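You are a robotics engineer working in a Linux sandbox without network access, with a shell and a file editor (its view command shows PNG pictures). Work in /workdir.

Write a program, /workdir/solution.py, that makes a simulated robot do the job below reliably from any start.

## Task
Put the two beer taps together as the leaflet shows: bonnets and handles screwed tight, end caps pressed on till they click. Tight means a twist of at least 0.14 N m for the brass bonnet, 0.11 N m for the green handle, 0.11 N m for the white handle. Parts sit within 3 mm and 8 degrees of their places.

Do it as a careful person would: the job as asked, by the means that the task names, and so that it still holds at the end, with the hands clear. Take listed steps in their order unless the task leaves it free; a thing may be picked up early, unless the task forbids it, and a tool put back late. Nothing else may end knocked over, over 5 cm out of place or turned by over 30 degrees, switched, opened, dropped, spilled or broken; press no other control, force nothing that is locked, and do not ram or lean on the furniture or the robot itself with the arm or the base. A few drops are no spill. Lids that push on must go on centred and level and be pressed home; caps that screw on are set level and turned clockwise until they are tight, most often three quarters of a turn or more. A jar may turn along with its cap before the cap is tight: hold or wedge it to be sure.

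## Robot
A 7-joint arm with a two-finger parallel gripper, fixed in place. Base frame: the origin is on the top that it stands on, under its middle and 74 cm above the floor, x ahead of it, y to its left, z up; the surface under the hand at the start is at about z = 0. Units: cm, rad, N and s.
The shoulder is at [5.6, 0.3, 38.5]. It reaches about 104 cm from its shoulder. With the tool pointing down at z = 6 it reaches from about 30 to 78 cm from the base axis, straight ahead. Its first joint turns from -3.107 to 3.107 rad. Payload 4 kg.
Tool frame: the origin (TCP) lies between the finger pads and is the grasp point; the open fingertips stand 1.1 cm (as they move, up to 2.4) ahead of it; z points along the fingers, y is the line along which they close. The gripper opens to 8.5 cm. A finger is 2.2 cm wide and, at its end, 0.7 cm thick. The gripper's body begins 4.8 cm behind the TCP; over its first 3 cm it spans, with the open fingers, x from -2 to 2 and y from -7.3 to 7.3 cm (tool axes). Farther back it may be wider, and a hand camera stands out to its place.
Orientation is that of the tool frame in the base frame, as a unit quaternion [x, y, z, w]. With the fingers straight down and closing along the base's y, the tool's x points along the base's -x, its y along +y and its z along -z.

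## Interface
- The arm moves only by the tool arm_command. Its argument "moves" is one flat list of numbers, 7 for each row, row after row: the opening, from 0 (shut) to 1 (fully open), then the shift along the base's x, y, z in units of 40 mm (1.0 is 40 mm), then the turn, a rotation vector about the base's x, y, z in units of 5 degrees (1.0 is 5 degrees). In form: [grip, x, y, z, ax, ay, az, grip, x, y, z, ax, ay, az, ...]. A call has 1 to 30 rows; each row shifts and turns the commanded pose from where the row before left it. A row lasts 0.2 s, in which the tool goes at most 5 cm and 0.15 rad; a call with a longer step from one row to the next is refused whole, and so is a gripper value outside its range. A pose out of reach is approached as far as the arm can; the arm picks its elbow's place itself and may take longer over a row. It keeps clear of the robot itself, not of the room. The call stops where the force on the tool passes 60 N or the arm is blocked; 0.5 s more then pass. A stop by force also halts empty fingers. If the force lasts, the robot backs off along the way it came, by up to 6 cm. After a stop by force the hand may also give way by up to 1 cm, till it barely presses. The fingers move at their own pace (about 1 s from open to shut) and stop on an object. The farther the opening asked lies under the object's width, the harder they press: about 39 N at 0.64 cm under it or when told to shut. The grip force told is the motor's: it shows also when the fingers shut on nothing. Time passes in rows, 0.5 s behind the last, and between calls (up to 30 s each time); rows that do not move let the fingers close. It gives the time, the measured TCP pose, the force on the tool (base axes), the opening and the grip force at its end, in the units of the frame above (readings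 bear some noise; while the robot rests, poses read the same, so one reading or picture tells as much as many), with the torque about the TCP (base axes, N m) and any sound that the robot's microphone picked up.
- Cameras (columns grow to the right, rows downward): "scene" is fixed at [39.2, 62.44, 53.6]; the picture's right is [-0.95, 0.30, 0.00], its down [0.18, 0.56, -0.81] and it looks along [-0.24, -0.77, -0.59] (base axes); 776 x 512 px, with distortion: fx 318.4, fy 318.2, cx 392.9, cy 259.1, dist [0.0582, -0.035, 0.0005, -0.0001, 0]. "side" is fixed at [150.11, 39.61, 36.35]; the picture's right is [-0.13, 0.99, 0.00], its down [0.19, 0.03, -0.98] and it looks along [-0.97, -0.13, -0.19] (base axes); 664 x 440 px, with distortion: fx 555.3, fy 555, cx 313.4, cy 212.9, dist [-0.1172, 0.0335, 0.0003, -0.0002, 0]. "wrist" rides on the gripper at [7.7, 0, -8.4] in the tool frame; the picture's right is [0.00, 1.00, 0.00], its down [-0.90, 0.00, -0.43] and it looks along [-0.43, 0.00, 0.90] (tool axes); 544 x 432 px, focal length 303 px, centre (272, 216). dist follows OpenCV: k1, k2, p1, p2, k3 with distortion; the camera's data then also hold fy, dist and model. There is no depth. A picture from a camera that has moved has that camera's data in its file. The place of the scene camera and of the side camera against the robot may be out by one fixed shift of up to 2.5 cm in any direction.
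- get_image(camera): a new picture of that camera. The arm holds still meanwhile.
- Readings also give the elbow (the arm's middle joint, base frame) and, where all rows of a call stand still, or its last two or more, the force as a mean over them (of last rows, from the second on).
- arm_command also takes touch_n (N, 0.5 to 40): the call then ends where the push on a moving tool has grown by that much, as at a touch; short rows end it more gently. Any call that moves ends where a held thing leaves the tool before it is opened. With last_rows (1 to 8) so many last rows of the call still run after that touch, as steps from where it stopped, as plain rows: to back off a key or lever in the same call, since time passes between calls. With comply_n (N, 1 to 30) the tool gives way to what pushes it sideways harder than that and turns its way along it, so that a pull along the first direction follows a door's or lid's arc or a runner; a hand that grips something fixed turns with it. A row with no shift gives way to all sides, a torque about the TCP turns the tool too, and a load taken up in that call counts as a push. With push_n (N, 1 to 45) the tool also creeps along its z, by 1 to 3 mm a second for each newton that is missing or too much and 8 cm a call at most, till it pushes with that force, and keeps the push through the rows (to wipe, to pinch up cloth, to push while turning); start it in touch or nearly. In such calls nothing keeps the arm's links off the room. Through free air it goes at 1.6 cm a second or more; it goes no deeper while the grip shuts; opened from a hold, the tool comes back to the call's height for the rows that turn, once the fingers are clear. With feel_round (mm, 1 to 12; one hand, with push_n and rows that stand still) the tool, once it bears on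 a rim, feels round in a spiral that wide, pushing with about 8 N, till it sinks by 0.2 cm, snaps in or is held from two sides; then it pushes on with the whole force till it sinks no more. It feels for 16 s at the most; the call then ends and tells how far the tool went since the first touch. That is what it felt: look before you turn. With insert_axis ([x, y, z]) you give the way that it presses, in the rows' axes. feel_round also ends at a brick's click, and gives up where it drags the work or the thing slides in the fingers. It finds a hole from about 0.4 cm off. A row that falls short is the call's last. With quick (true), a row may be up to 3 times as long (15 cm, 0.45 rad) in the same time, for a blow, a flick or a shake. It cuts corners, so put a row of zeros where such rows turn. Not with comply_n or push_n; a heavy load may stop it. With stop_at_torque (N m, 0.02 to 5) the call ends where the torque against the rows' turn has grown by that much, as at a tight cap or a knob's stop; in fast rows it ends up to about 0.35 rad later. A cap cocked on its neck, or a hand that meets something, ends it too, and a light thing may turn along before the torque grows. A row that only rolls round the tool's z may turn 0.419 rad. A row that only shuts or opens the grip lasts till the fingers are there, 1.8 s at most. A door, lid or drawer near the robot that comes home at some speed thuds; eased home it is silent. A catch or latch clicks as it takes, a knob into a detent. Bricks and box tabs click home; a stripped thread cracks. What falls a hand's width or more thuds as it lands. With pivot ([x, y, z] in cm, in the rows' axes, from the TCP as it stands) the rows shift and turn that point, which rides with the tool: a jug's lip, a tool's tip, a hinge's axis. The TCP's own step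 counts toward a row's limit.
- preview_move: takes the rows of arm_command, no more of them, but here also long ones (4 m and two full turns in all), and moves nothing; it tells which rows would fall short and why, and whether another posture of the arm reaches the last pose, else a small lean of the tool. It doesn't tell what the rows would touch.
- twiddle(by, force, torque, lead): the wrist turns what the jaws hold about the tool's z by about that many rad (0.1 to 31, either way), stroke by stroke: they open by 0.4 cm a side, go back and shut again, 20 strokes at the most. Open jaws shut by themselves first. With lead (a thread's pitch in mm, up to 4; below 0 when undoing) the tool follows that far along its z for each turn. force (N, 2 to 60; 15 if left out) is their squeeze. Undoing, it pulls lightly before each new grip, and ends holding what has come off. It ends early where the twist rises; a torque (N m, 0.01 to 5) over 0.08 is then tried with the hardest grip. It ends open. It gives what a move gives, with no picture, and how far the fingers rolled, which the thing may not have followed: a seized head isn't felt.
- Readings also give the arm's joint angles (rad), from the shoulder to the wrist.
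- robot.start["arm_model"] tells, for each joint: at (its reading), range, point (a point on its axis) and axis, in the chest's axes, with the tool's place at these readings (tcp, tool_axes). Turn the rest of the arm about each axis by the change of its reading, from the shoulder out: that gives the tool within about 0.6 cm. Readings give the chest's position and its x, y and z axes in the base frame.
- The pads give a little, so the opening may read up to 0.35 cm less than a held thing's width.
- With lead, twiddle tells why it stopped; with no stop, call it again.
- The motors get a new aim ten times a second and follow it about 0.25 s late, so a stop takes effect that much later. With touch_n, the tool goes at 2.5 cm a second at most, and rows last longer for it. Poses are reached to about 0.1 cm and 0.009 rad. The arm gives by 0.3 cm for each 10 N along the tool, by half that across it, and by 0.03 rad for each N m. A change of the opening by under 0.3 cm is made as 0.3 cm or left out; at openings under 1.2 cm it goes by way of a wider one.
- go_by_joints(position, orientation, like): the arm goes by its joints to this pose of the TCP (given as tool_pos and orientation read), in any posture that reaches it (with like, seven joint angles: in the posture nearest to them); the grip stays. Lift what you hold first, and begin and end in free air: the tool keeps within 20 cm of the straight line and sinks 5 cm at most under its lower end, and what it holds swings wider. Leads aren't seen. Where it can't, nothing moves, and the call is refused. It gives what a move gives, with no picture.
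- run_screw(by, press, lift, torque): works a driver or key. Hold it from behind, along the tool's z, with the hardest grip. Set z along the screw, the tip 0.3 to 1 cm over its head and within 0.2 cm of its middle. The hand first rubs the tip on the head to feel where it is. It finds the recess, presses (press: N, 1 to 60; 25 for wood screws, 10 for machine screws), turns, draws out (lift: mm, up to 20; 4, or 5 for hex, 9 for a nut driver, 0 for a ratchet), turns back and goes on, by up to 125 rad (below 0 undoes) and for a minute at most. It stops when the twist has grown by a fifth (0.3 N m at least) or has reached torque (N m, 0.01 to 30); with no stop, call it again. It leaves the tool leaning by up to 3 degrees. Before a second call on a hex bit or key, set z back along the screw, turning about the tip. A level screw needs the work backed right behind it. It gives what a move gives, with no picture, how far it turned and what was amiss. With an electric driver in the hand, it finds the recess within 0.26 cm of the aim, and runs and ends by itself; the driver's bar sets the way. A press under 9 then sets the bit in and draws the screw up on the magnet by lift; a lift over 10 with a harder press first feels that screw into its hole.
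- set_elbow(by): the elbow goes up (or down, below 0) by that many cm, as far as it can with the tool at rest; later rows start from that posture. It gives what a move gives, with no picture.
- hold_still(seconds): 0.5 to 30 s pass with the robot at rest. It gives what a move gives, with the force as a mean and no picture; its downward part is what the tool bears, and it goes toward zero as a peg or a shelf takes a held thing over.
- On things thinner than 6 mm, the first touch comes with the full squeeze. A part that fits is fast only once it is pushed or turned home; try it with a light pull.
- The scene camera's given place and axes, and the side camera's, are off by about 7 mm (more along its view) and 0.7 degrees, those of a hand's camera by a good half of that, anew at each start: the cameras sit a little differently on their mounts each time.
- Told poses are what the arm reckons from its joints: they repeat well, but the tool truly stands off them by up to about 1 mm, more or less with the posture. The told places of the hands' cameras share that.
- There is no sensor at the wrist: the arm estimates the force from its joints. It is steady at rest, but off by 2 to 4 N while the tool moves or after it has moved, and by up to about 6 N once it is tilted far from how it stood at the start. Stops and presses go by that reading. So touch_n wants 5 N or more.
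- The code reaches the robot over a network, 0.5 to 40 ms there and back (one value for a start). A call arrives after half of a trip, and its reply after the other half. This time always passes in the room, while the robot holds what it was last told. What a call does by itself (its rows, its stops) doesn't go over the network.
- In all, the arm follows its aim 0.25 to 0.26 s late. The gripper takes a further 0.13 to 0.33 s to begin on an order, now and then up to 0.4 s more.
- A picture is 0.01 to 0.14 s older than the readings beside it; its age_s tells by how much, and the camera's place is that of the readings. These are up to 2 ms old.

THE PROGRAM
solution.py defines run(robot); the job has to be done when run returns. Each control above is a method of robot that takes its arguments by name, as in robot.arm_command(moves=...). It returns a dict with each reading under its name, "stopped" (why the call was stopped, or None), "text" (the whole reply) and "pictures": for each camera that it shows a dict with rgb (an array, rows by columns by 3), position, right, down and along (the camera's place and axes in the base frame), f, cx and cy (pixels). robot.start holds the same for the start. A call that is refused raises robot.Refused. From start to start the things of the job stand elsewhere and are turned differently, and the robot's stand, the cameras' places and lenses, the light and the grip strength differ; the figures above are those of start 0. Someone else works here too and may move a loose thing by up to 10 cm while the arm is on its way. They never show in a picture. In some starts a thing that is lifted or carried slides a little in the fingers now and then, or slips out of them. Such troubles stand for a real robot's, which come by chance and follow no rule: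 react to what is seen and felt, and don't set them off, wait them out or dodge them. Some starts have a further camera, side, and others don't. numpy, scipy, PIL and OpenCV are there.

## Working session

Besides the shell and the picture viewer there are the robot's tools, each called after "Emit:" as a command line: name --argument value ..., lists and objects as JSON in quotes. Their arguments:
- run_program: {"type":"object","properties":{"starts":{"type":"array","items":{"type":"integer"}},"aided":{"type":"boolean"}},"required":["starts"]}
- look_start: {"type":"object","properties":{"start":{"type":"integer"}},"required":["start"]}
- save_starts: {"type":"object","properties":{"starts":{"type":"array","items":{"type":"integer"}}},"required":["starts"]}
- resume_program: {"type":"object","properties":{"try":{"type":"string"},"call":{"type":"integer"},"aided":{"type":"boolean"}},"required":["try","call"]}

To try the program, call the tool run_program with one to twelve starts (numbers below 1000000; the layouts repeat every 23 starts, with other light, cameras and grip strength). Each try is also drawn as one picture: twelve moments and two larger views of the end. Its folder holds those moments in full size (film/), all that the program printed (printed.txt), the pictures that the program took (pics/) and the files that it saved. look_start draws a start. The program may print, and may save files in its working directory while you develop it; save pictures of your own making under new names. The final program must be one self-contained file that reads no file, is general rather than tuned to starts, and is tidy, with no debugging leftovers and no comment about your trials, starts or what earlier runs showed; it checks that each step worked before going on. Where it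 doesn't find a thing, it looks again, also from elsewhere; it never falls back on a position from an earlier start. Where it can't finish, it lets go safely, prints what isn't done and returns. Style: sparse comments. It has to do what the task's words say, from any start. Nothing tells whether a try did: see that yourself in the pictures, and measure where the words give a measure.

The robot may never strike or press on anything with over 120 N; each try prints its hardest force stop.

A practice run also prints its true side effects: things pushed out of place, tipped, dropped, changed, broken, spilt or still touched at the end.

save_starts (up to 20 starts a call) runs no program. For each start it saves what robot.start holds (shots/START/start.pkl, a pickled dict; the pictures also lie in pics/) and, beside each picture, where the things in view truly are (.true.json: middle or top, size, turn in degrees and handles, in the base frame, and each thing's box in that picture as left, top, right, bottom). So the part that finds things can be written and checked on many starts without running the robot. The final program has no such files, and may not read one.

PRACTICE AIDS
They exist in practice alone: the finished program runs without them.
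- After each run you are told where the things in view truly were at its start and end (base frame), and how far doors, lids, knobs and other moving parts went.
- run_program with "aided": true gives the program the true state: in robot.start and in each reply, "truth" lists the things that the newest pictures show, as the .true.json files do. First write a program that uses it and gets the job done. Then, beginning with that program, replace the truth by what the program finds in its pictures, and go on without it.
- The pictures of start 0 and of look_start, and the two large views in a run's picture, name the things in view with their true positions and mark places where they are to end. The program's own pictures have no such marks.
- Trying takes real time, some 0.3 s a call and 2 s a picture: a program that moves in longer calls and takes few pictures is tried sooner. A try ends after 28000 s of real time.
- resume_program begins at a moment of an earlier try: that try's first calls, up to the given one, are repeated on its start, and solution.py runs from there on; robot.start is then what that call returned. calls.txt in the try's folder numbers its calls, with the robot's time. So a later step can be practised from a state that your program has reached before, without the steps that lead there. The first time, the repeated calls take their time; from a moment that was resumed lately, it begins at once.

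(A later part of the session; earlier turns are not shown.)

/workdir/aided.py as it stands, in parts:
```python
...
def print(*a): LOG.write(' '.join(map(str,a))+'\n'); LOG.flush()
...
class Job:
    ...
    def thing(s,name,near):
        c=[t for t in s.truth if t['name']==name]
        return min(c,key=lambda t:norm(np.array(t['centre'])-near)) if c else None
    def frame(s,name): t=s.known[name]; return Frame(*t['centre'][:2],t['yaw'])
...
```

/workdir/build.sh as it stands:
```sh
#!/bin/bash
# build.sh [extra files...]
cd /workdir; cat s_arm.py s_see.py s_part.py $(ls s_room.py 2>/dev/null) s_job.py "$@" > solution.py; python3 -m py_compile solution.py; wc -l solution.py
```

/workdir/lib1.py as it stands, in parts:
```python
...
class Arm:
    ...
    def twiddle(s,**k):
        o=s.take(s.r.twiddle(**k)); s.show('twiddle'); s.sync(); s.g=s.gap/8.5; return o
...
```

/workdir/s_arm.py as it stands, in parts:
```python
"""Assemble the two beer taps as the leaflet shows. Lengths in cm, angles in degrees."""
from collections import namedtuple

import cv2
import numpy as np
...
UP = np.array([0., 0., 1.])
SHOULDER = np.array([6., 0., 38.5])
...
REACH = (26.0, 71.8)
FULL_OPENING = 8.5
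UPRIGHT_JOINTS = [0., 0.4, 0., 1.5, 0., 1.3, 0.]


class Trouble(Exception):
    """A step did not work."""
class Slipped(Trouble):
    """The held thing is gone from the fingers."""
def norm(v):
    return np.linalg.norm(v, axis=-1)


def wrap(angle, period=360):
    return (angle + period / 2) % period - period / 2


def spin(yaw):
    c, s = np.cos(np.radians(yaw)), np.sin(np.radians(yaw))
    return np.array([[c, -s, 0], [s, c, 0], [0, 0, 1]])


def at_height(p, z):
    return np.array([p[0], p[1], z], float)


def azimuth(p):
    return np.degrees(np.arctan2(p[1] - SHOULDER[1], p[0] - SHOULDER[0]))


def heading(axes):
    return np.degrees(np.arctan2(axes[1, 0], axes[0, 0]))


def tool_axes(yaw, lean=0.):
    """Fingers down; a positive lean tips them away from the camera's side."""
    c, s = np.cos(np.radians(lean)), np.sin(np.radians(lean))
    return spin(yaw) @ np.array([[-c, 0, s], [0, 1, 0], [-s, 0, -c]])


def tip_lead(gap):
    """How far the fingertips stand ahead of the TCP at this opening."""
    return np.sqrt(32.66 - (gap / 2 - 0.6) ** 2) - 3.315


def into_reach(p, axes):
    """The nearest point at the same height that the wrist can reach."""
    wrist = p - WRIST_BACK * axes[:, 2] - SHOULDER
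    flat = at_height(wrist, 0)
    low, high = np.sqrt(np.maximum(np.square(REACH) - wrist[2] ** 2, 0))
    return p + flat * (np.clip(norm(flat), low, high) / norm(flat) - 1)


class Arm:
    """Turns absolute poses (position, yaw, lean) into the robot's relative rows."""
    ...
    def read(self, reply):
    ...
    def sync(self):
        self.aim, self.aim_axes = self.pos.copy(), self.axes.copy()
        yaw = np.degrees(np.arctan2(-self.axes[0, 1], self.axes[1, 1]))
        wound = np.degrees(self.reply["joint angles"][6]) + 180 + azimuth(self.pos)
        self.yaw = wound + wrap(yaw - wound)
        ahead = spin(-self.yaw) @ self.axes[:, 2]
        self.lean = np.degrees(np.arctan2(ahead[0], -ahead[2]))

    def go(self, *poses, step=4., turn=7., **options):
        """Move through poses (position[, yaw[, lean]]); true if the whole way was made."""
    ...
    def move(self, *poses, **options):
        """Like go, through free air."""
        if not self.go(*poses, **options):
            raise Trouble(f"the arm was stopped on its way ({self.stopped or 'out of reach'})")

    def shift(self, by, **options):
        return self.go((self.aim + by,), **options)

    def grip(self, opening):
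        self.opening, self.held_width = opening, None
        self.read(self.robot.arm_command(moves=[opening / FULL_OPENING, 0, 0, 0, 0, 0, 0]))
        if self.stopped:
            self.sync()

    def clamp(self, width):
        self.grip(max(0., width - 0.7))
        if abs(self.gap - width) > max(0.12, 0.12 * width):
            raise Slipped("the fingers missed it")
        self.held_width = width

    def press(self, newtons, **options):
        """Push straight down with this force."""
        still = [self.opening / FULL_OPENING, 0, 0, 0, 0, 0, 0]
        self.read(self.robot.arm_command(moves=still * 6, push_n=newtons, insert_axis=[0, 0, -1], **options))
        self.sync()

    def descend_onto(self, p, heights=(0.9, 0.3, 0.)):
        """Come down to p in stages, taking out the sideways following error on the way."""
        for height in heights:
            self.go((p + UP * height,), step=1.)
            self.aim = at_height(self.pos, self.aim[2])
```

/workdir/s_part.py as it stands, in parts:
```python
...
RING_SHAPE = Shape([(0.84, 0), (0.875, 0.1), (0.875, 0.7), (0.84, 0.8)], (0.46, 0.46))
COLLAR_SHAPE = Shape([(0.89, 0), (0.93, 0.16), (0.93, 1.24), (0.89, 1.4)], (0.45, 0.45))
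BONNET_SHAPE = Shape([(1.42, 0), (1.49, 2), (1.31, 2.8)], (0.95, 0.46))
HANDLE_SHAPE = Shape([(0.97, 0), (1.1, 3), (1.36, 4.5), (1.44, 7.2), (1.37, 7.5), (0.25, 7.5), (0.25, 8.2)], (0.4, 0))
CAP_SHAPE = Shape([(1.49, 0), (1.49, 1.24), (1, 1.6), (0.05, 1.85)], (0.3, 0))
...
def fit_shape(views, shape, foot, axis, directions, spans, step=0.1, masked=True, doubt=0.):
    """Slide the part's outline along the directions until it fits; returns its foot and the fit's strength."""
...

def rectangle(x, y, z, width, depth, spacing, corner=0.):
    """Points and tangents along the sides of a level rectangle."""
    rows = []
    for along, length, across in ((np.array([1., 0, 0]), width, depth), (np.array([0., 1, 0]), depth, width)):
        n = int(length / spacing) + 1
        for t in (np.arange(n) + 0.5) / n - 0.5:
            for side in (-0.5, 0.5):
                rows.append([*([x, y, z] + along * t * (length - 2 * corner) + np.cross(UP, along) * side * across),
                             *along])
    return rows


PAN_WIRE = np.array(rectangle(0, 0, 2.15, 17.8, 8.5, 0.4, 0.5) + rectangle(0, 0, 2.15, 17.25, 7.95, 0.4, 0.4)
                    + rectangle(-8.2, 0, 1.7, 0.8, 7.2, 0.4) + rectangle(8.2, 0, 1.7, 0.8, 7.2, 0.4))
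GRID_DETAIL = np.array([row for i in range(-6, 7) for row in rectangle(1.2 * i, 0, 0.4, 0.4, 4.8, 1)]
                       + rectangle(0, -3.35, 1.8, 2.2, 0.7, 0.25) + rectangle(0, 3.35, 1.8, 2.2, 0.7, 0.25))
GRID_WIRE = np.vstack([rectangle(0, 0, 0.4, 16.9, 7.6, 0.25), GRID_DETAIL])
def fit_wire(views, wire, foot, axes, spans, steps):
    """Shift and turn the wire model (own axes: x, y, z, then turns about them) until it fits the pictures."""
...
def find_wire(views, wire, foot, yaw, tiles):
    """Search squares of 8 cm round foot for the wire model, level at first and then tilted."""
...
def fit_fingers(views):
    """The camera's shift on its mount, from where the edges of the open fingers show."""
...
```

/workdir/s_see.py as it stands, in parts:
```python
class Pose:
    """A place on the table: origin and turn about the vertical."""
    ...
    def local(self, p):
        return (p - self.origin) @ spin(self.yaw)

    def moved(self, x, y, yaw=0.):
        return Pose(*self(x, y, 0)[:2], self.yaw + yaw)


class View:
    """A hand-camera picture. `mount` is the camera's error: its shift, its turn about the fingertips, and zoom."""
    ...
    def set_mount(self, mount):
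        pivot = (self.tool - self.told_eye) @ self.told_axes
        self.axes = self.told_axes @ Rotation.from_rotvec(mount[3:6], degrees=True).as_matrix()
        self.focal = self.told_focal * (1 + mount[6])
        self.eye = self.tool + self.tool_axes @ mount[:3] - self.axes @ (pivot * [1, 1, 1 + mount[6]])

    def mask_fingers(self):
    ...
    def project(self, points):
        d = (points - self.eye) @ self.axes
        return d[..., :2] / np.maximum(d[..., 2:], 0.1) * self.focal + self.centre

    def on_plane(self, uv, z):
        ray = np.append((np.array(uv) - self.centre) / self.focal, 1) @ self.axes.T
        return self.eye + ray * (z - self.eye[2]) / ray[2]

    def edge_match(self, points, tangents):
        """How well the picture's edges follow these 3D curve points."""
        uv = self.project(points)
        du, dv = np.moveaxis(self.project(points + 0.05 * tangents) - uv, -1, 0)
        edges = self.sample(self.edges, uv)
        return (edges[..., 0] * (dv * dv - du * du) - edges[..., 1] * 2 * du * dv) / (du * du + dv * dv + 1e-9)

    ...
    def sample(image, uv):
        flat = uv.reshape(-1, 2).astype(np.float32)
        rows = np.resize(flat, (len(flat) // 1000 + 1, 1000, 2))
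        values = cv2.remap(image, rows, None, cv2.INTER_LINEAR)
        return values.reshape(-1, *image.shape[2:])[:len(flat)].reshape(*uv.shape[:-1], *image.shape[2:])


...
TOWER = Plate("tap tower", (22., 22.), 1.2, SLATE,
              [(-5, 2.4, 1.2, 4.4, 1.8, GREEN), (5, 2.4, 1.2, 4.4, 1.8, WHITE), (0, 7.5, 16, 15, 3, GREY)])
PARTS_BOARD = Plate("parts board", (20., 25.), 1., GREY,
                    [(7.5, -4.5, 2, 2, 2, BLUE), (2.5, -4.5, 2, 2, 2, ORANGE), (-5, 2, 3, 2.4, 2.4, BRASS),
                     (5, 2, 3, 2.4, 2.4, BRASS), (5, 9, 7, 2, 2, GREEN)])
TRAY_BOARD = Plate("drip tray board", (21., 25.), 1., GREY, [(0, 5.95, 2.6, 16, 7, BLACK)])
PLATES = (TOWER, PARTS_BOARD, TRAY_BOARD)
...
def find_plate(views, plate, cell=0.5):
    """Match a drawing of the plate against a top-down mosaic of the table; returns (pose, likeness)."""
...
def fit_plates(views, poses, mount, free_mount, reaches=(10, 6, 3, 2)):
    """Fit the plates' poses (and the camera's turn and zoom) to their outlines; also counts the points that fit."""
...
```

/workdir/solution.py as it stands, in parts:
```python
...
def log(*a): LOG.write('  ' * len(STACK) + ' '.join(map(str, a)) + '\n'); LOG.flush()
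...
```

View /workdir/v/a.png

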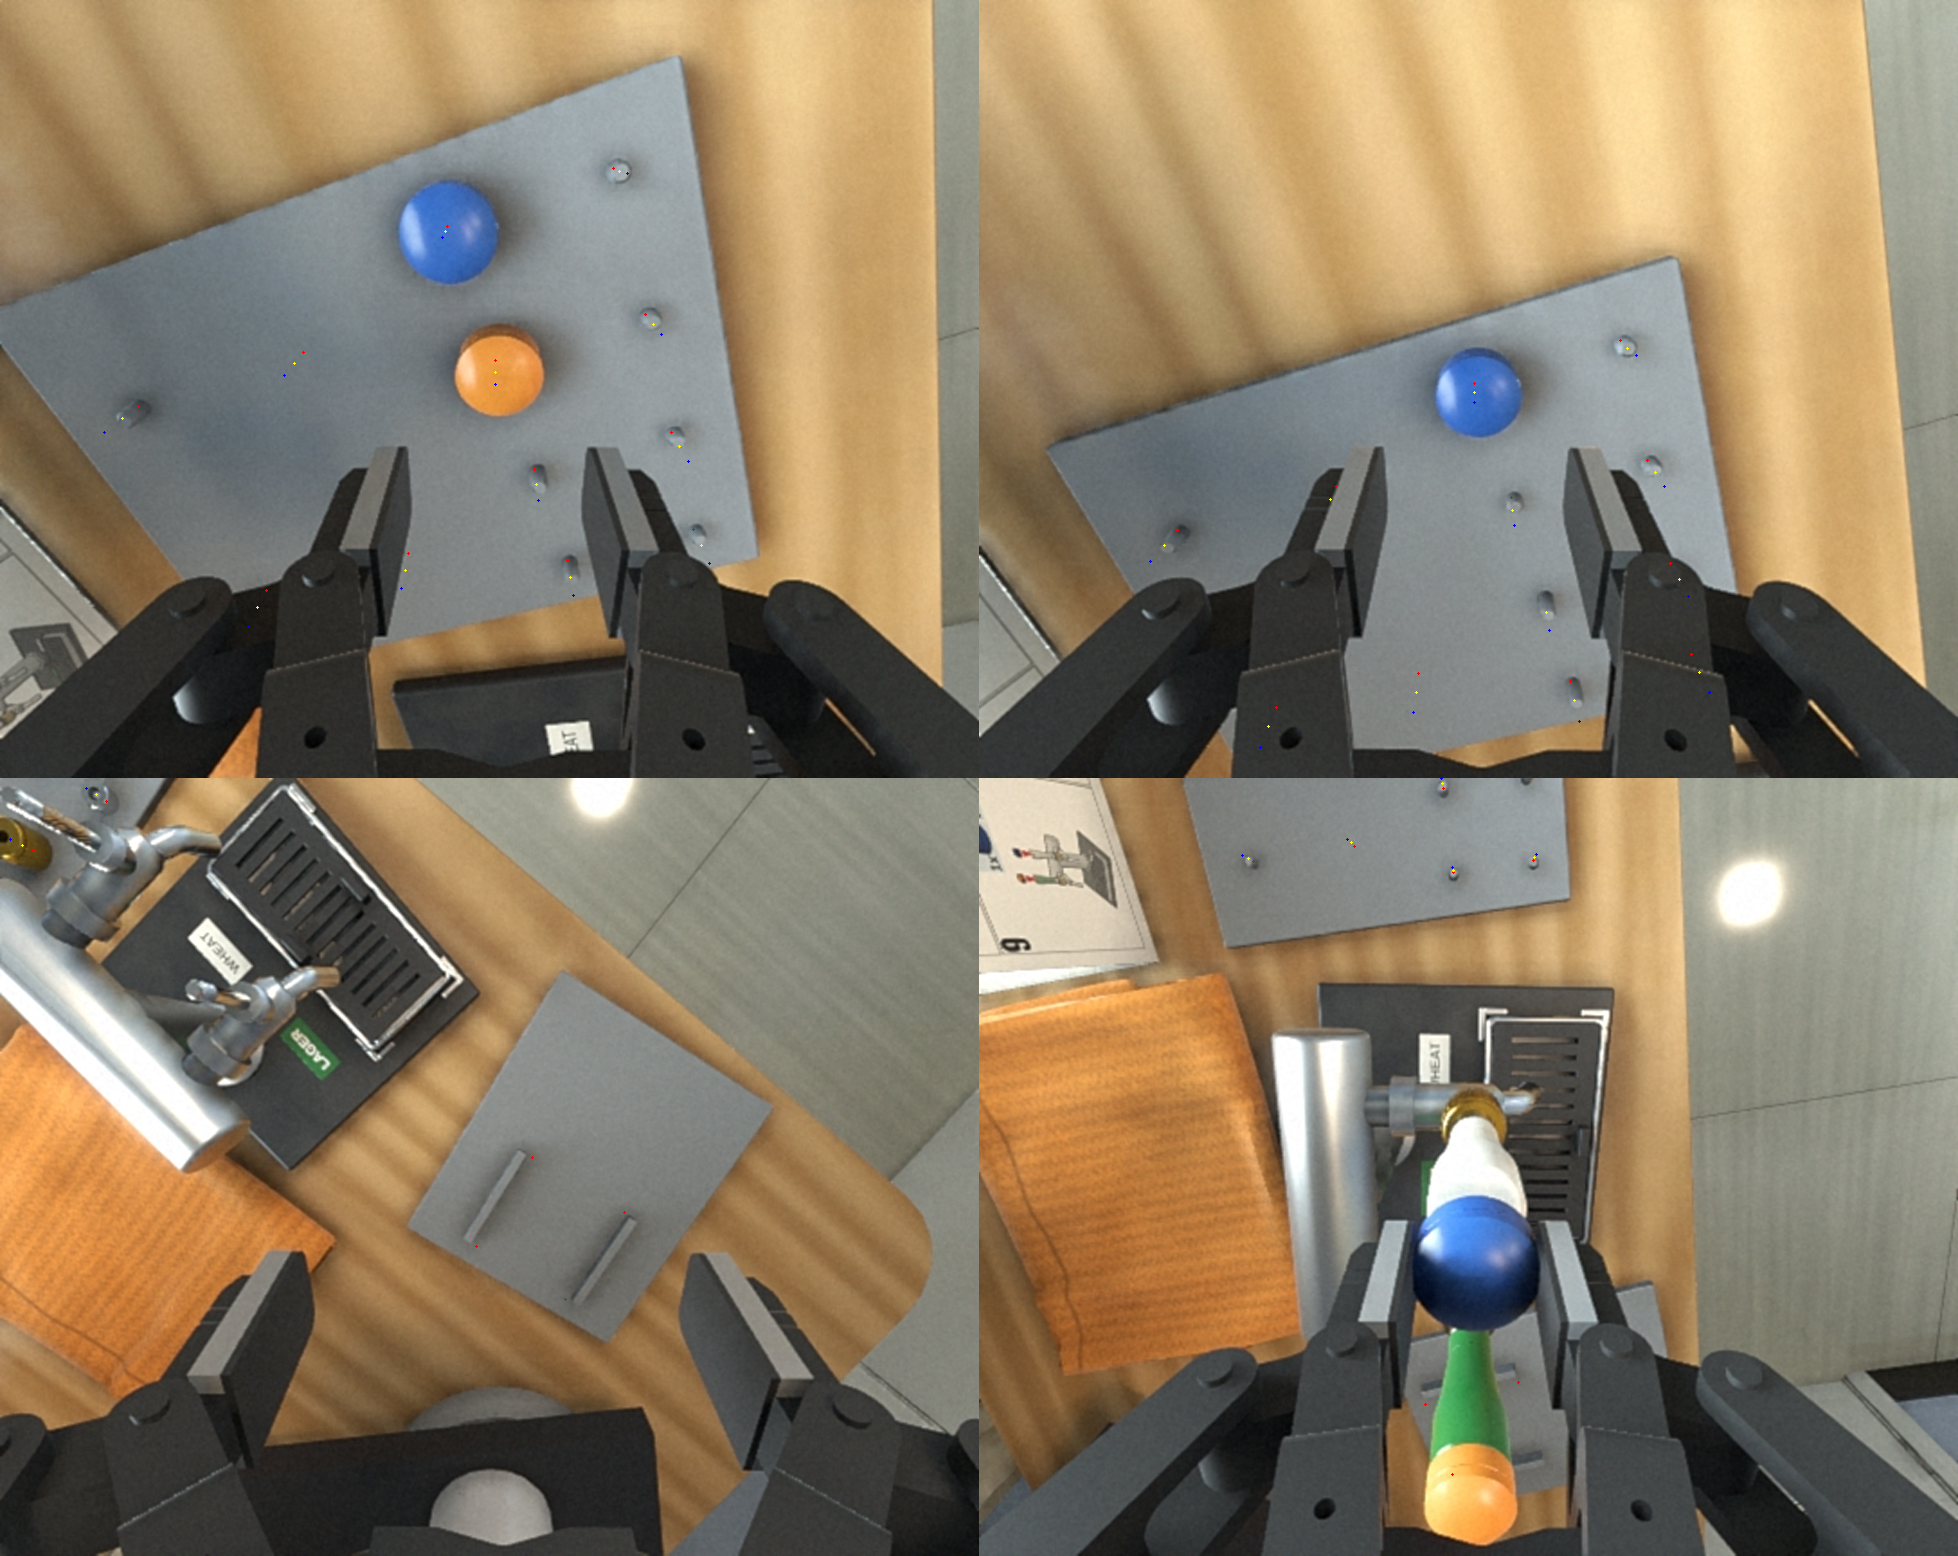

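```bash
cd /workdir && python3 - <<'EOF'
s=open('s_arm.py').read()
s=s.replace('''from collections import namedtuple
''','''from collections import namedtuple
from itertools import product
''')
s=s.replace('''FULL_OPENING = 8.5
''','''FULL_OPENING = 8.5
LEANS = (-55, 35)
CAMERA = np.array([7.7, 0, -8.4])
''')
s=s.replace('''def heading(axes):
    return np.degrees(np.arctan2(axes[1, 0], axes[0, 0]))
''','''def heading(v):
    return np.degrees(np.arctan2(v[1], v[0]))


def unwound(yaw, p):
    """The same yaw, counted so that the wrist is turned least at p."""
    return azimuth(p) + 180 + wrap(yaw - azimuth(p) - 180)
''')
s=s.replace('''def azimuth(p):
    return np.degrees(np.arctan2(p[1] - SHOULDER[1], p[0] - SHOULDER[0]))


''','')
s=s.replace('''def unwound(''','''def azimuth(p):
    return heading(p - SHOULDER)


def unwound(''')
s=s.replace('''    def clamp(self, width):
        self.grip(max(0., width - 0.7))
        if abs(self.gap - width) > max(0.12, 0.12 * width):
''','''    def clamp(self, width):
        self.grip(max(0., width - 0.7))
        if not 0.85 * width - 0.1 < self.gap < width + 0.7:
''')
s=s.replace('''        for height in heights:
            self.go((p + UP * height,), step=1.)
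            self.aim = at_height(self.pos, self.aim[2])
''','''        for height in heights:
            if not self.go((p + UP * height,), step=1., touch_n=10):
                break
            self.aim = at_height(self.pos, self.aim[2])
        return self.pos[2] < p[2] + 0.35
''').replace('''taking out the sideways following error on the way."""''','''taking out the sideways following error; false if something is in the way."""''')
open('s_arm.py','w').write(s)

s=open('s_see.py').read()
a=s.index('    def on_plane'); b=s.index('    def edge_match')
s=s[:a]+'''    def on_plane(self, z):
        """The point at this height that each pixel shows."""
        uv = np.dstack(np.indices(self.clear.shape)[::-1])
        rays = np.dstack([(uv - self.centre) / self.focal, np.ones(self.clear.shape)]) @ self.axes.T
        return self.eye + rays * (z - self.eye[2]) / rays[..., 2:]

'''+s[b:]
open('s_see.py','w').write(s)

s=open('s_part.py').read()
s=s.replace('''def rectangle(''','''def rest_height(shape, axis):
    """How high the part's foot lies over what the part rests on."""
    return max(radius * norm(axis[:2]) - z * axis[2] for radius, z in shape.profile)


def find_shape(views, shape, near, reach):
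    """Fit a part that lies any way up on or over the ground at near; returns its foot, its axis and the strength."""
    half = shape.profile[-1][1] / 2

    def fit(axis, middle, spans, step):
        foot, strength = fit_shape(views, shape, middle - half * axis, axis, np.eye(3), spans, step)
        return foot, axis, strength

    axes = [-tool_axes(yaw, tilt)[:, 2] for tilt, step in ((0, 360), (45, 45), (90, 15), (135, 45), (180, 360))
            for yaw in range(0, 360, step)]
    fits = [fit(axis, near + UP * (0.5 + rest_height(shape, axis) + half * axis[2]), [reach, reach, 1.6], 0.2)
            for axis in axes]
    results = []
    for best in sorted(fits, key=lambda fit: -fit[2])[:4]:
        for angle in (16, 8, 8, 4, 2):
            foot, axis, _ = best
            turns = Rotation.from_rotvec(angle * np.vstack([np.eye(3), -np.eye(3)]), degrees=True)
            best = max([best] + [fit(turned, foot + half * axis, [0.2] * 3, 0.1) for turned in turns.apply(axis)],
                       key=lambda fit: fit[2])
        results.append(best)
    return max(results, key=lambda fit: fit[2])


def rectangle(''')
open('s_part.py','w').write(s)
EOF
cat > s_room.py <<'EOF'


STEM_PLACES = ((-5, -0.5), (5, -0.5))
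STEM_WIDTH, STEM_STEP, STEM_TIP, PIN_TIP = 0.8, 21.1, 22.4, 29.4
TRAY_PLACE = (0, -5.75)

# slot: its place on the board; seat: its foot's height when home; play: its way from there to the front stops;
# grip: where the fingertips go on it.
Tray = namedtuple("Tray", "name wire detail slot seat play grip width turn lean")
PAN = Tray("drip pan", PAN_WIRE, PAN_WIRE, (0, -6.45, 1), 1.2, 0.18, (0, -4.13, 0.8), 0.27, 180, 0)
GRID = Tray("drip grid", GRID_WIRE, GRID_DETAIL, (0, 6, 2.2), 2.9, 0.3, (0, -3.32, 0.85), 2.2, 90, 15)

# waist: how far over its foot it is gripped; seat and top: its foot and upper face when home;
# slack: the tilt from which it rights itself when set down.
Kind = namedtuple("Kind", "shape width waist seat top torque slack")
SEAL = Kind(RING_SHAPE, 1.78, 0.4, 17.7, 18.5, 0, 40)
RING = Kind(RING_SHAPE, 1.78, 0.4, 18.5, 19.3, 0, 40)
BONNET = Kind(BONNET_SHAPE, 3., 1.6, 17., 19.8, 0.25, 20)
COLLAR = Kind(COLLAR_SHAPE, 1.89, 0.7, 19.8, 21.2, 0, 25)
HANDLE = Kind(HANDLE_SHAPE, 2.86, 5.6, 21.2, 28.7, 0.19, 5)
CAP = Kind(CAP_SHAPE, 3., 0.62, 28.7, 30.55, 0, 25)

Part = namedtuple("Part", "name kind tap slot")
PARTS = [Part("first seal", SEAL, 0, (-7.5, -10)), Part("second seal", SEAL, 1, (-2.5, -10)),
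         Part("first friction ring", RING, 0, (2.5, -10)), Part("second friction ring", RING, 1, (7.5, -10)),
         Part("first bonnet", BONNET, 0, (-5, 2)), Part("second bonnet", BONNET, 1, (5, 2)),
         Part("first collar", COLLAR, 0, (-7.5, -4.5)), Part("second collar", COLLAR, 1, (-2.5, -4.5)),
         Part("green handle", HANDLE, 0, (5, 9)), Part("white handle", HANDLE, 1, (-5, 9)),
         Part("orange cap", CAP, 0, (2.5, -4.5)), Part("blue cap", CAP, 1, (7.5, -4.5))]


def block(*sides):
    return np.stack(np.meshgrid(*sides, indexing="ij"), -1).reshape(-1, len(sides))


def hand_points(gap):
    """Points on the fingers, the gripper's body, the camera and the wrist, in the tool frame."""
    pad, tip = gap / 2, tip_lead(gap)
    half = np.vstack([block((-1.1, -0.4, 0.4, 1.1), (pad, pad + 0.7), tip - np.arange(0, 4, 0.8)),
                      block((-1.8, 1.8), (pad + 1, pad + 2.6), (tip - 4, -3.4)),
                      block((-2, 2), (0, 2.5, pad + 3.1), (-4.8, -7)),
                      block((-5.5, -2.5, 3, 6.5, 10), (0, 2.2, 4.5), (-7.2, -11)),
                      block((-4, 0, 4), (0, 4), (-15, -19, -23, -28))])
    return np.vstack([half, half * [1, -1, 1]])


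class Room:
    """What the hand has to keep clear of: flat tops, round rods and the leaflet behind the parts board."""

    def __init__(self, tower, board, tray_board, skyline, waiting):
        self.board = board
        self.tops = [(pose, plate.size, plate.top) for pose, plate in zip((tower, board, tray_board), PLATES)]
        self.tops.append((tower.moved(*TRAY_PLACE), (17.8, 8.5), 3.35))
        rods = [(tower(0, 7.5, 0), tower(0, 7.5, 15), 3.2), (tower(-7, 7.5, 15.5), tower(7, 7.5, 15.5), 3.3),
                (at_height(SHOULDER, 0), SHOULDER, 8)]
        for (x, y), side in zip(STEM_PLACES, (-1, 1)):
            rods += [(tower(x, 7, 15.5), tower(x, y, 15.5), 2.4), (tower(x, -2, 14), tower(x, -3.4, 11.5), 1.6),
                     (tower(x, y, 17), tower(x, y, skyline - 1), 2),
                     (tower(-0.7, TRAY_PLACE[1] + 3.35 * side, 4.2), tower(0.7, TRAY_PLACE[1] + 3.35 * side, 4.2), 0.6),
                     (tray_board(5.5 * side, 2, 1.7), tray_board(5.5 * side, 10, 1.7), 0.7)]
        for part in PARTS:
            radius, height = np.max(part.kind.shape.profile, 0) if part in waiting else (0.2, 1)
            rods.append((board(*part.slot, 1.2), board(*part.slot, max(1.3, 1 + height - 0.7 * radius)), radius + 0.1))
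        self.starts, self.ends, self.radii = (np.array(column) for column in zip(*rods))

    def ground(self, points):
        return np.max([top * (abs(pose.local(points)[..., :2]) < np.array(size) / 2).all(-1)
                       for pose, size, top in self.tops], 0)

    def clearance(self, points):
        lines, offsets = self.ends - self.starts, points[:, None] - self.starts
        along = np.clip((offsets * lines).sum(-1) / norm(lines) ** 2, 0, 1)
        leaflet = 19.5 + 0.55 * points[:, 2] - self.board.local(points)[:, 1] + np.maximum(points[:, 2] - 28, 0) * 9
        return min((norm(offsets - along[..., None] * lines) - self.radii).min(), leaflet.min(),
                   (points[:, 2] - self.ground(points)).min() + 0.5)

    def clearance_along(self, places, yaw, lean, gap):
        """The least room that the hand has on straight lines through the places."""
        way = np.vstack([np.linspace(a, b, int(norm(b - a) / 1.5) + 2) for a, b in zip(places, places[1:])])
        return self.clearance((way[:, None] + hand_points(gap) @ tool_axes(yaw, lean).T).reshape(-1, 3))

    def way_in(self, p, yaw, lean, gap):
        """From where the hand can come down and then in along its fingers to p, and how much room it has."""
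        axes = tool_axes(yaw, lean)
        if abs(yaw - azimuth(p) - 180) < 150 and (into_reach(p, axes) == p).all():
            for back in (4, 9, 15):
                entry = p + UP * 0.9 - back * axes[:, 2]
                room = self.clearance_along([p, p + UP * 0.9, entry, at_height(entry, 32)], yaw, lean, gap)
                if room > 0.1 and (into_reach(entry, axes) == entry).all():
                    return entry, room
        return None, 0

    def viewpoints(self, target):
        """Up to three poses, each with its entry, from which the camera sees the target from different sides."""
        found, sights = [], []
        for distance, lean, turn in product((9, 15, 22), (10, -25, -50), (0, 120, -120, 60, -60, 90, -90, 30, -30)):
            yaw = azimuth(target) + 180 + turn
            axes = tool_axes(yaw, lean)
            p = target - distance * axes[:, 2]
            eye = p + axes @ CAMERA
            sight = (eye - target) / norm(eye - target)
            if len(found) < 3 and all(norm(sight - other) > 0.45 for other in sights):
                entry, _ = self.way_in(p, yaw, lean, FULL_OPENING)
                if entry is not None and self.clearance(np.linspace(target + 2 * sight, eye, 20)) > 0:
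                    found.append((entry, p, yaw, lean))
                    sights.append(sight)
        return found

    def grasp_place(self, kind, foot, axis, yaw, lean):
        """The tool's place for gripping the part, as deep as the ground allows; None if that is too shallow."""
        axes, waist = tool_axes(yaw, lean), foot + axis * kind.waist
        floor = foot[2] - rest_height(kind.shape, axis)
        aside = 0.9 * np.sin(np.radians(lean)) * (waist[2] - floor < 1.1)
        tips = waist + axes @ [-aside, 0, 0.8]
        corners = tips + block((-1.1, 1.1), np.array([-1, 1]) * (kind.width / 2 + 1.2), (0,)) @ axes.T
        ground = np.maximum(self.ground(corners), floor - 0.15)
        lift = max(0, (ground - corners[:, 2]).max() + 0.08)
        if 0.8 + (0.3 * abs(axis[2]) - lift) * -axes[2, 2] > 0.3:
            return tips + UP * lift - axes[:, 2] * tip_lead(kind.width)
        return None


def new_things(before, after, room, middle, cell=0.25):
    """Places where something has turned up between two sets of pictures, the plainest first."""
    marks, kernel = [], np.ones((3, 3))
    for old, new in zip(before, after):
        uv = old.project(new.on_plane(1))
        was = old.sample(old.log, uv)
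        was += np.median(new.log - was, axis=(0, 1))
        change = norm(np.maximum(0, np.maximum(new.log - cv2.dilate(was, kernel), cv2.erode(was, kernel) - new.log)))
        backdrop = np.log(cv2.medianBlur(new.rgb.astype(np.uint8), 51) + np.float32(12))
        stands_out = np.clip(norm(new.log - backdrop) - norm(was - backdrop), 0, change)
        marks.append(cv2.GaussianBlur(np.minimum(stands_out, 0.6) * new.clear * old.sample(old.clear, uv), (0, 0), 3))
    span = np.arange(-40, 40, cell)
    points = block(span, span, (0,)) + at_height(middle, 0)
    points[:, 2] = room.ground(points)
    votes = np.array([[view.sample(mark, view.project(points + UP * z)) for view, mark in zip(after, marks)]
                      for z in (0.7, 1.7, 2.7)])
    score = (np.sqrt(np.sort(votes, 1)[:, -4:-1]).mean(1) ** 2).max(0)
    places = []
    while len(places) < 5 and score.max() > 0.004:
        places.append((points[score.argmax()], score.max()))
        score[norm((points - places[-1][0])[:, :2]) < 2] = 0
    return places
EOF
cat > s_job.py <<'EOF'


def polar(radius, angle, z):
    return at_height(SHOULDER, z) + spin(angle)[:, 0] * radius


class Job:
    def __init__(self, robot):
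        self.robot, self.arm = robot, Arm(robot)
        self.mount = np.zeros(7)
        self.skyline = STEM_TIP
        self.stem_places = np.array([(*place, 0.) for place in STEM_PLACES])
        self.bed = (*TRAY_PLACE, 0)
        self.chance = np.random.default_rng(0)
        self.done = []

    def room(self, without=None):
        waiting = [part for part in PARTS if part.name not in self.done and part is not without]
        return Room(self.tower, self.board, self.tray_board, self.skyline, waiting)

    def look(self):
        arm = self.arm
        return View(self.robot.get_image(camera="wrist")["pictures"]["wrist"], self.mount, arm.pos, arm.axes, arm.gap)

    def look_from(self, *pose):
        self.arm.move(pose)
        return self.look()

    def travel(self, p, yaw, lean=0., hang=2.5):
        """Go to a pose by way of a height at which what hangs below the tool clears the taps."""
        z, here = self.skyline + 2 + hang, self.arm.aim
        self.arm.move((at_height(here, max(z, here[2])),), (at_height(p, max(z, p[2])), yaw, lean), (p,))

    def take_posture(self):
        arm = self.arm
        arm.opening = FULL_OPENING
        arm.move((at_height(arm.aim, 40),))
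        joints = np.array(UPRIGHT_JOINTS) + np.radians([-20, 0, 0, 0, 0, 0, 0])
        arm.read(self.robot.go_by_joints(position=polar(36, -20, 40).tolist(), like=joints.tolist(),
                                         orientation=Rotation.from_matrix(tool_axes(160)).as_quat().tolist()))
        arm.sync()

    def find_plates(self):
        """Look over the table for the tower and the two boards, from further places if need be."""
        views = []
        for places in (((32, -20), (46, 10), (60, 30)), ((50, 50), (62, 5), (48, -25), (34, -55))):
            self.travel(polar(*places[0], 40), places[0][1] + 180, -12)
            views += [self.look_from(polar(radius, angle, 40), angle + 180, -12) for radius, angle in places]
            if not self.mount.any():
                self.mount[:3] = fit_fingers(views)
                for view in views:
                    view.set_mount(self.mount)
                    view.mask_fingers()
            found = {plate.name: find_plate(views, plate) for plate in PLATES}
            missing = [name for name, (_, likeness) in found.items() if likeness < 0.55]
            if not missing:
                return views, {name: pose for name, (pose, _) in found.items()}
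        raise Trouble(f"the {missing[0]} is nowhere to be seen")

    def survey(self):
        """Measure the plates, and at first the camera's error on its mount, from all round the tower."""
        views, poses = self.find_plates()
        over = poses[TOWER.name](0, -2, self.skyline + 10)
        views += [self.look_from(over, azimuth(over) + turn, 0) for turn in (310, 225, 135, 50)]
        poses, self.mount, support = fit_plates(views, poses, self.mount, not self.done)
        if min(support.values()) < 60:
            raise Trouble("the outlines of the tower and the boards are unclear")
        self.tower, self.board, self.tray_board = (poses[plate.name] for plate in PLATES)

    def in_place(self, views, plate, pose):
        poses, _, support = fit_plates(views, {plate.name: pose}, self.mount, False, (5, 3, 2))
        return support[plate.name] > 15 and norm(poses[plate.name].origin - pose.origin) < 0.6

    def stem(self, tap, z):
        return self.tower(self.stem_places[tap]) + UP * z

    def feel_stems(self):
        """Pinch each stem from two sides to learn just where the tool meets it."""
        arm = self.arm
        arm.opening = 2.4
        for tap, turns in enumerate(((90, 180), (180, 90))):
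            self.travel(self.stem(tap, 26), self.tower.yaw + turns[0])
            for turn in turns:
                for _ in range(3):
                    arm.move((self.stem(tap, 22), self.tower.yaw + turn))
                    arm.grip(0.2)
                    if abs(arm.gap - STEM_WIDTH) > 0.2:
                        raise Trouble("a tap's stem is not where it was seen")
                    across = spin(turn)[:, 1]
                    miss = (self.tower.local(arm.pos) - self.stem_places[tap]) @ across
                    self.stem_places[tap] += across * miss
                    arm.grip(2.4)
                    if abs(miss) < 0.08:
                        break

    def view_tray(self, foot, yaw, height, out):
        """Two pictures from the front, from as low as the tower allows."""
        arm, room, guess = self.arm, self.room(), Pose(*foot[:2], yaw)
        arm.opening = FULL_OPENING
        while True:
            poses = [(guess(side * 6, -out, height), yaw + 90 + side * 35, 8) for side in (1, -1)]
            if all(room.clearance_along([p for p, _, _ in poses], *pose[1:], FULL_OPENING) > 0.1 for pose in poses):
                break
            height += 3
        if min(room.clearance_along([arm.aim, poses[0][0]], turn, 8, FULL_OPENING) for turn in (arm.yaw, poses[0][1])) < 0.1:
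            self.travel(*poses[0])
        return [self.look_from(*pose) for pose in poses]

    def find_tray(self, tray, foot, yaw, astray):
        """Find the pan or grid where it is expected, else further round; returns its foot and axes, and the views."""
        widenings = [foot, self.tray_board(0, 0, 1.5), self.tower(-12, -4, 1.5), self.tower(2, -4, 2)]
        for middle in widenings if astray else [None] + widenings:
            if middle is not None:
                foot, axes, _ = find_wire(self.view_tray(middle, yaw, 27, 4), tray.wire, middle, yaw, (-1, 0, 1))
                if norm(foot[:2]) < 22:
                    continue
                yaw = self.tower.yaw + wrap(heading(axes[:, 0]) - self.tower.yaw, 180)
            views = self.view_tray(foot, yaw, 18, 6.5)
            seen, axes, strength = find_wire(views, tray.wire, foot, yaw, (0,))
            if norm(seen - foot) < 2.5 and strength > (0.55 if middle is None else 0.48):
                return seen, axes, views
        raise Trouble(f"the {tray.name} is nowhere to be seen")

    def grasp_tray(self, tray, foot, axes):
        arm = self.arm
        yaw = heading(axes[:, 0]) + tray.turn
        p = foot + axes @ tray.grip - tool_axes(yaw, tray.lean)[:, 2] * tip_lead(tray.width)
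        arm.opening = tray.width + 1.5
        arm.move((p + spin(yaw - tray.turn) @ [0, -4, 8], yaw, tray.lean), (p + UP * 3.5,))
        seen, _, strength = fit_wire([self.look()], tray.wire, foot, axes, [.6, .6, 0, 0, 0, 1], [.2, .2, 1, 1, 1, 1])
        if strength < 0.3 or norm(seen - foot) > 0.5 or not arm.descend_onto(p):
            raise Slipped(f"the {tray.name} is no longer there")
        arm.clamp(tray.width)

    def set_tray_down(self, tray, bed, far, search):
        """Carry it in under the spouts, land it, draw it to the front stops and centre it from there."""
        arm = self.arm
        yaw, back = bed.yaw + tray.turn, spin(bed.yaw)[:, 1]
        p = bed(*tray.grip) + UP * tray.seat - tool_axes(yaw, tray.lean)[:, 2] * tip_lead(tray.width) + 0.05 * back
        if far:
            arm.move((at_height(arm.aim, p[2] + 4.5),), (p - 6 * back + UP * 4.2, yaw), (p + UP * 2,))
        else:
            arm.move((at_height(arm.aim, p[2] + 2),), (p + UP * 2, yaw))
        arm.descend_onto(p + UP * 1.5, (0.2, 0))
        arm.go((p - UP,), step=0.3, touch_n=6)
        if search and arm.pos[2] > p[2] + 0.2:
            arm.press(8, feel_round=4)
        arm.shift(-(tray.play + 0.3) * back, step=0.05, touch_n=5)
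        arm.shift(tray.play * back, step=0.05)
        arm.shift(-UP * 0.6, step=0.2, touch_n=5)

    def fit_tray(self, tray):
        """Put the pan or grid in its place, looking and correcting until it sits level and centred."""
        arm, astray = self.arm, False
        foot, yaw = self.tray_board(*tray.slot), self.tray_board.yaw
        for attempt in range(9):
            foot, axes, views = self.find_tray(tray, foot, yaw, astray)
            yaw = heading(axes[:, 0])
            far, seated = norm((foot - self.tower(*TRAY_PLACE, 0))[:2]) > 3, False
            if not far:
                if not self.in_place(views, TOWER, self.tower):
                    raise Trouble("the tower has moved")
                foot, axes, _ = fit_wire(views, tray.detail, foot, axes, [.1, .1, .1, 4, 1, 1], [.1, .1, .1, 1, 1, 1])
                off = foot - self.tower(*TRAY_PLACE, tray.seat)
                seated = norm(off) < 0.7 and off[2] < 0.17 and axes[2, 2] > np.cos(np.radians(2.5))
                if seated and norm(off[:2]) < 0.15 + 0.02 * attempt:
                    self.bed = (*self.tower.local(foot)[:2], wrap(yaw - self.tower.yaw, 180))
                    return
            try:
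                self.grasp_tray(tray, foot, axes)
                if seated:
                    arm.shift(-at_height(off, 0), step=0.05, touch_n=6)
                else:
                    self.set_tray_down(tray, self.tower.moved(*self.bed), far, search=attempt > 2)
                foot, yaw, astray = self.tower(*TRAY_PLACE, tray.seat), self.tower.yaw, False
            except Slipped:
                yaw, astray = arm.yaw - tray.turn, True
                foot = at_height(arm.pos - spin(yaw) @ tray.grip, foot[2])
            arm.grip(tray.width + 1.3)
            arm.move((arm.aim + UP * 3,), (at_height(arm.aim + spin(yaw) @ [0, -6, 0], min(arm.aim[2] + 9, 17)),))
        raise Trouble(f"the {tray.name} would not settle in its place")

    def sweep(self):
        """Pictures that between them show the table all round the tower and the parts board."""
        self.arm.opening = FULL_OPENING
        self.travel(*self.sweep_poses[0])
        return [self.look_from(*pose) for pose in self.sweep_poses]

    def remember_table(self):
        eyes = [self.tower(x, y, 46) for x, y in ((-16, -8), (0, -16), (-2, 16), (14, 12), (14, -8), (30, 0))]
        self.sweep_poses = [(eye - tool_axes(azimuth(eye) + 180, -15) @ CAMERA, azimuth(eye) + 180, -15) for eye in eyes]
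        self.table_before = self.sweep()

    def inspect(self, part, near):
        """Look closely at a place from several sides; returns the part's foot and axis if it lies there."""
        arm, room, shape = self.arm, self.room(part), part.kind.shape
        near, views = at_height(near, room.ground(near)), []
        arm.opening = FULL_OPENING
        for entry, p, yaw, lean in room.viewpoints(near + UP):
            self.travel(entry, yaw, lean)
            views.append(self.look_from(p))
            arm.move((entry,))
        if len(views) < 2:
            return None
        foot, axis, strength = find_shape(views, shape, near, 1.4 + 0.2 * shape.profile[-1][1])
        others = [other for other in PARTS if other.name not in self.done and other is not part]
        if strength < 0.7 or any(norm((foot - self.board(*other.slot, 0))[:2]) < 1.2 for other in others):
            return None
        if shape.holes[0] == shape.holes[1] and axis[2] < 0:
            return foot + axis * shape.profile[-1][1], -axis
        return foot, axis

    def search(self, part):
        """Find a part that has gone astray, by what has changed on the table; returns its foot and axis."""
        for _ in range(2):
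            views = self.sweep()
            if not (self.in_place(views, TOWER, self.tower) and self.in_place(views, PARTS_BOARD, self.board)):
                raise Trouble("the tower or the parts board has moved")
            for place, _ in new_things(self.table_before, views, self.room(part), self.tower(8, 0, 0)):
                found = self.inspect(part, place)
                if found:
                    return found
        raise Trouble(f"the {part.name} is nowhere to be seen")

    def best_grasp(self, part, foot, axis, options):
        """Of the options (cost, yaw, lean, ...) the cheapest that leaves the hand room; returns (entry, option)."""
        room, best = self.room(part), (np.inf, None, None)
        for cost, yaw, lean, *rest in sorted(options):
            yaw = unwound(yaw, foot)
            p = room.grasp_place(part.kind, foot, axis, yaw, lean) if cost < best[0] else None
            if p is not None:
                entry, clearance = room.way_in(p, yaw, lean, part.kind.width + 1.4)
                cost += 60 * max(0, 0.45 - clearance)
                if entry is not None and cost < best[0]:
                    best = cost, entry, (yaw, lean, *rest)
        return best[1:]

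    def take(self, part, foot, axis):
        """Close in on the part from the entry, grip it and note where its foot lies in the tool frame."""
        arm = self.arm
        p = self.room(part).grasp_place(part.kind, foot, axis, arm.yaw, arm.lean)
        if p is None or not (arm.go((p + UP * 0.9,), step=1., touch_n=10) and arm.descend_onto(p, (0.3, 0))):
            raise Slipped(f"the fingers could not get round the {part.name}")
        arm.clamp(part.kind.width)
        self.hold = (foot - arm.pos) @ arm.axes * [1, 0, 1]

    def pick(self, part, foot):
        """Take a part that stands upright; false if it is not there or the hand has no room."""
        arm, kind = self.arm, part.kind
        options = [(0.1 * abs(turn) + abs(lean) + self.chance.random(), azimuth(foot) + 180 + turn, lean)
                   for turn in range(-135, 136, 15) for lean in (0, -4, -8, -13, -19, -25)]
        self.entry, grasp = self.best_grasp(part, foot, UP, options)
        if grasp is None:
            return False
        arm.opening = kind.width + 1.4
        self.travel(self.entry, *grasp)
        foot, strength = fit_shape([self.look()], kind.shape, foot, UP, np.eye(3)[:2], [1.2, 1.2])
        if strength < 0.65:
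            return False
        self.take(part, foot, UP)
        return True

    def turn_over(self, part, foot, axis):
        """Move a fallen part to the empty tray board, turning it towards upright as far as the hand can."""
        tilt = np.degrees(np.arccos(np.clip(axis[2], -1, 1)))
        wanted = tilt if tilt < 110 else tilt - 90
        if 15 < tilt < 165:
            ways = [(heading(axis), wanted), (heading(axis) + 180, -wanted)]
        else:
            ways = product(range(0, 360, 20), (0,) if tilt < 90 else (-90, 90))
        options = []
        for (yaw, turn), lean in product(ways, range(LEANS[0], LEANS[1] + 1, 10)):
            end = np.clip(lean + turn, *LEANS)
            short = abs(lean + turn - end)
            cost, end = (short, end) if short <= part.kind.slack else (100, lean)
            options.append((cost + 0.3 * abs(lean) + 8 * self.chance.random(), yaw, lean, end))
        self.entry, grasp = self.best_grasp(part, foot, axis, options)
        if grasp is None:
            raise Trouble(f"the {part.name} lies where the hand cannot get at it")
        self.arm.opening = part.kind.width + 1.4
        self.travel(self.entry, *grasp[:2])
        self.take(part, foot, axis)
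        self.arm.move((self.arm.aim + UP * 0.9,), (self.entry,), step=2)
        self.set_aside(part, grasp[2])

    def set_aside(self, part, lean):
        """Put the held part down on the empty tray board, so that the hand can come at it from either side."""
        arm, room, gap = self.arm, self.room(part), part.kind.width + 1.4

        def clearance(choice):
            p, yaw = choice
            return min(room.way_in(p + UP * 3 - 2 * tool_axes(yaw, a)[:, 2], yaw, a, gap)[1] for a in (lean, *LEANS))

        spots = [self.tray_board(x, y, TRAY_BOARD.top) for x, y in ((0, -5), (-3, -6), (3, -6))]
        spot, yaw = max(((p, azimuth(p) + turn) for p in spots for turn in range(45, 316, 15)), key=clearance)
        axes = tool_axes(yaw, lean)
        p = spot - axes[:, 2] * tip_lead(part.kind.width)
        self.travel(p + UP * (3 + part.kind.waist), yaw, lean, hang=2.5 + part.kind.waist)
        self.last_seen = spot
        arm.go((p,), step=0.3, touch_n=6)
        arm.shift(UP * 0.08)
        arm.grip(gap)
        arm.move((arm.aim + UP * 0.5,), (arm.aim + UP * 0.5 - 5 * axes[:, 2],), step=1.)

    def fetch(self, part, astray):
        """Get the part into the fingers, upright, wherever and however it lies."""
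        if not astray and self.pick(part, self.last_seen):
            return
        for _ in range(5):
            self.last_seen, axis = self.inspect(part, self.last_seen) or self.search(part)
            if axis[2] > np.cos(np.radians(9)) and self.pick(part, self.last_seen):
                return
            self.turn_over(part, self.last_seen, axis)
        raise Trouble(f"the {part.name} would not stand up")

    def foot(self):
        return self.arm.pos + self.arm.axes @ self.hold

    def over_stem(self, part, z, yaw=None):
        """The tool's place that has the held part's foot on the tap's axis at this height."""
        axes = tool_axes(self.arm.yaw if yaw is None else yaw, self.arm.lean)
        return self.stem(part.tap, z) - axes @ self.hold

    def carry(self, part, z):
        """Lift the part and bring it over its tap, keeping away from the table's edge."""
        arm, yaw = self.arm, self.tower.yaw + 180
        arm.move((arm.aim + UP * 1.5,), (self.entry,), step=2)
        goal = self.over_stem(part, z, yaw)
        height = max(goal[2], self.skyline + 2 + self.hold[2])
        between = self.tower(np.clip(self.tower.local(arm.aim)[0], 18, 22), 0, height)
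        if self.room(part).clearance_along([arm.aim, between], arm.yaw, arm.lean, arm.gap) < 0.5:
            between = at_height(arm.aim, height)
        arm.move((between,), (at_height(goal, height), yaw), (goal,))

    def look_at_held(self, part, depth):
        """See where the part sits in the fingers, allowing it to have slid up or down by depth."""
        view = self.look()
        seen, _ = fit_shape([view], part.kind.shape, self.foot(), UP, spin(self.arm.yaw).T, [1.4, 0.1, depth],
                            masked=False, doubt=0.1 * depth)
        self.hold = self.hold + (seen - self.foot()) @ self.arm.axes * [1, 0, 1]
        return view

    def feel_foot(self, part, tip):
        """Touch the tip with the rim of the part's foot to learn how far the foot hangs."""
        arm = self.arm
        aside = spin(arm.yaw)[:, 1] * (part.kind.shape.profile[0][0] - 0.42)
        if not (arm.descend_onto(self.over_stem(part, tip + 0.9) + aside, (0.4, 0))
                and arm.go((self.over_stem(part, tip - 1) + aside,), step=0.25, touch_n=6)):
            self.hold = self.hold + (tip - self.foot()[2]) * UP @ arm.axes
        arm.move((arm.aim + UP * 1.5,), (self.over_stem(part, tip + 1.5),))

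    def thread(self, part):
        """Carry the part to its tap and slip it over the tip; set it aside if it will not go on."""
        arm, kind = self.arm, part.kind
        tip = PIN_TIP if kind is CAP else STEM_TIP
        self.carry(part, tip + 2.2)
        for _ in range(3):
            if not self.in_place([self.look_at_held(part, 1.4)], TOWER, self.tower):
                self.survey()
                self.travel(self.over_stem(part, tip + 2.2), self.tower.yaw + 180, arm.lean, hang=self.hold[2])
            self.feel_foot(part, tip)
            self.look_at_held(part, 0)
            arm.descend_onto(self.over_stem(part, tip + 0.5), (0.3, 0))
            arm.go((self.over_stem(part, kind.seat - 0.6),), step=0.3, touch_n=7)
            if self.foot()[2] > tip - 0.3:
                arm.press(10, feel_round=3)
            if self.foot()[2] < tip - 0.25:
                return
            arm.move((arm.aim + UP,), (self.over_stem(part, tip + 2.2),))
        self.set_aside(part, arm.lean)
        raise Slipped(f"the {part.name} would not go on its tap")

    def work_down(self, part):
        """Twist the seal to and fro over the stem's step, then push it down."""
        arm, straight = self.arm, self.arm.yaw
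        for n in range(14):
            if self.foot()[2] < STEM_STEP - 0.5:
                arm.go((self.over_stem(part, part.kind.seat - 1),), step=0.5)
                return
            yaw = straight - 25 * (-1) ** n
            arm.aim = arm.aim + 0.6 * at_height(arm.pos - self.over_stem(part, 0), 0)
            arm.go((self.over_stem(part, self.foot()[2] - 1 - 0.05 * n, yaw), yaw), step=0.3)

    def screw(self, part):
        arm = self.arm
        arm.held_width = None
        for _ in range(3):
            arm.read(self.robot.twiddle(by=28, force=20, torque=part.kind.torque, lead=1.25))
            arm.sync()
            arm.opening = arm.gap
            if "torque asked" in (arm.stopped or ""):
                return True
        return False

    def drive(self, part):
        """Take the held part home along the stem; false if a thread did not come tight."""
        arm, kind = self.arm, part.kind
        if kind is SEAL:
            self.work_down(part)
        elif kind is CAP:
            arm.press(16)
        else:
            for _ in range(2):
                if self.foot()[2] > kind.seat + (0.85 if kind.torque else 0.3):
                    arm.press(10, feel_round=2)
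        return self.screw(part) if kind.torque else True

    def click(self):
        """Press on, harder each time, until the cap is heard to snap."""
        arm = self.arm
        for newtons in (28, 37, 45):
            if "snap" not in arm.heard:
                arm.press(newtons)
        if "snap" not in arm.heard:
            arm.shift(-0.35 * UP, step=0.1)

    def feel_top(self, part):
        """Let go and press the fingertips down astride the stem; returns the height where they stop."""
        arm, kind = self.arm, part.kind
        gap = 0.4 if kind is CAP else 1.2
        clear = (PIN_TIP if kind is CAP else STEM_TIP) + kind.shape.profile[-1][1] + 0.6
        arm.grip(kind.width + 1.2)
        arm.move((self.stem(part.tap, clear + tip_lead(gap)), self.tower.yaw + 180, 0))
        arm.grip(gap)
        arm.go((self.stem(part.tap, kind.top - 1.2 + tip_lead(gap)),), step=0.4, touch_n=16)
        if kind is CAP and arm.stopped and abs(arm.pos[2] - tip_lead(gap) - kind.top) < 0.5:
            self.click()
        top = arm.pos[2] - tip_lead(gap)
        arm.shift(UP * 2)
        arm.grip(kind.width + 1.4)
        return top

    def regrip(self, part, top):
        arm, kind = self.arm, part.kind
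        self.hold = np.array([0, 0, tip_lead(kind.width) + max(0.08, kind.waist - 0.8)])
        arm.descend_onto(self.over_stem(part, top - kind.top + kind.seat), (0.5, 0))
        arm.clamp(kind.width)

    def assemble(self, part):
        """Fit one part, and feel that it sits at its height; a part that gets away is looked for and fetched again."""
        arm, kind = self.arm, part.kind
        self.last_seen, top = self.board(*part.slot, PARTS_BOARD.top), 0
        for attempt in range(9):
            try:
                if top > kind.top - 0.3:
                    self.regrip(part, top)
                else:
                    self.fetch(part, astray=attempt > 0)
                    self.thread(part)
                    arm.heard = ""
                tight = self.drive(part)
            except Slipped:
                tight, top = False, 0
                arm.grip(kind.width + 1.4)
                if norm(self.stem(part.tap, kind.top + 4) - arm.pos) > 9:
                    if arm.pos[2] < self.entry[2]:
                        arm.move((arm.aim + UP * 0.5,), (self.entry,))
                    continue
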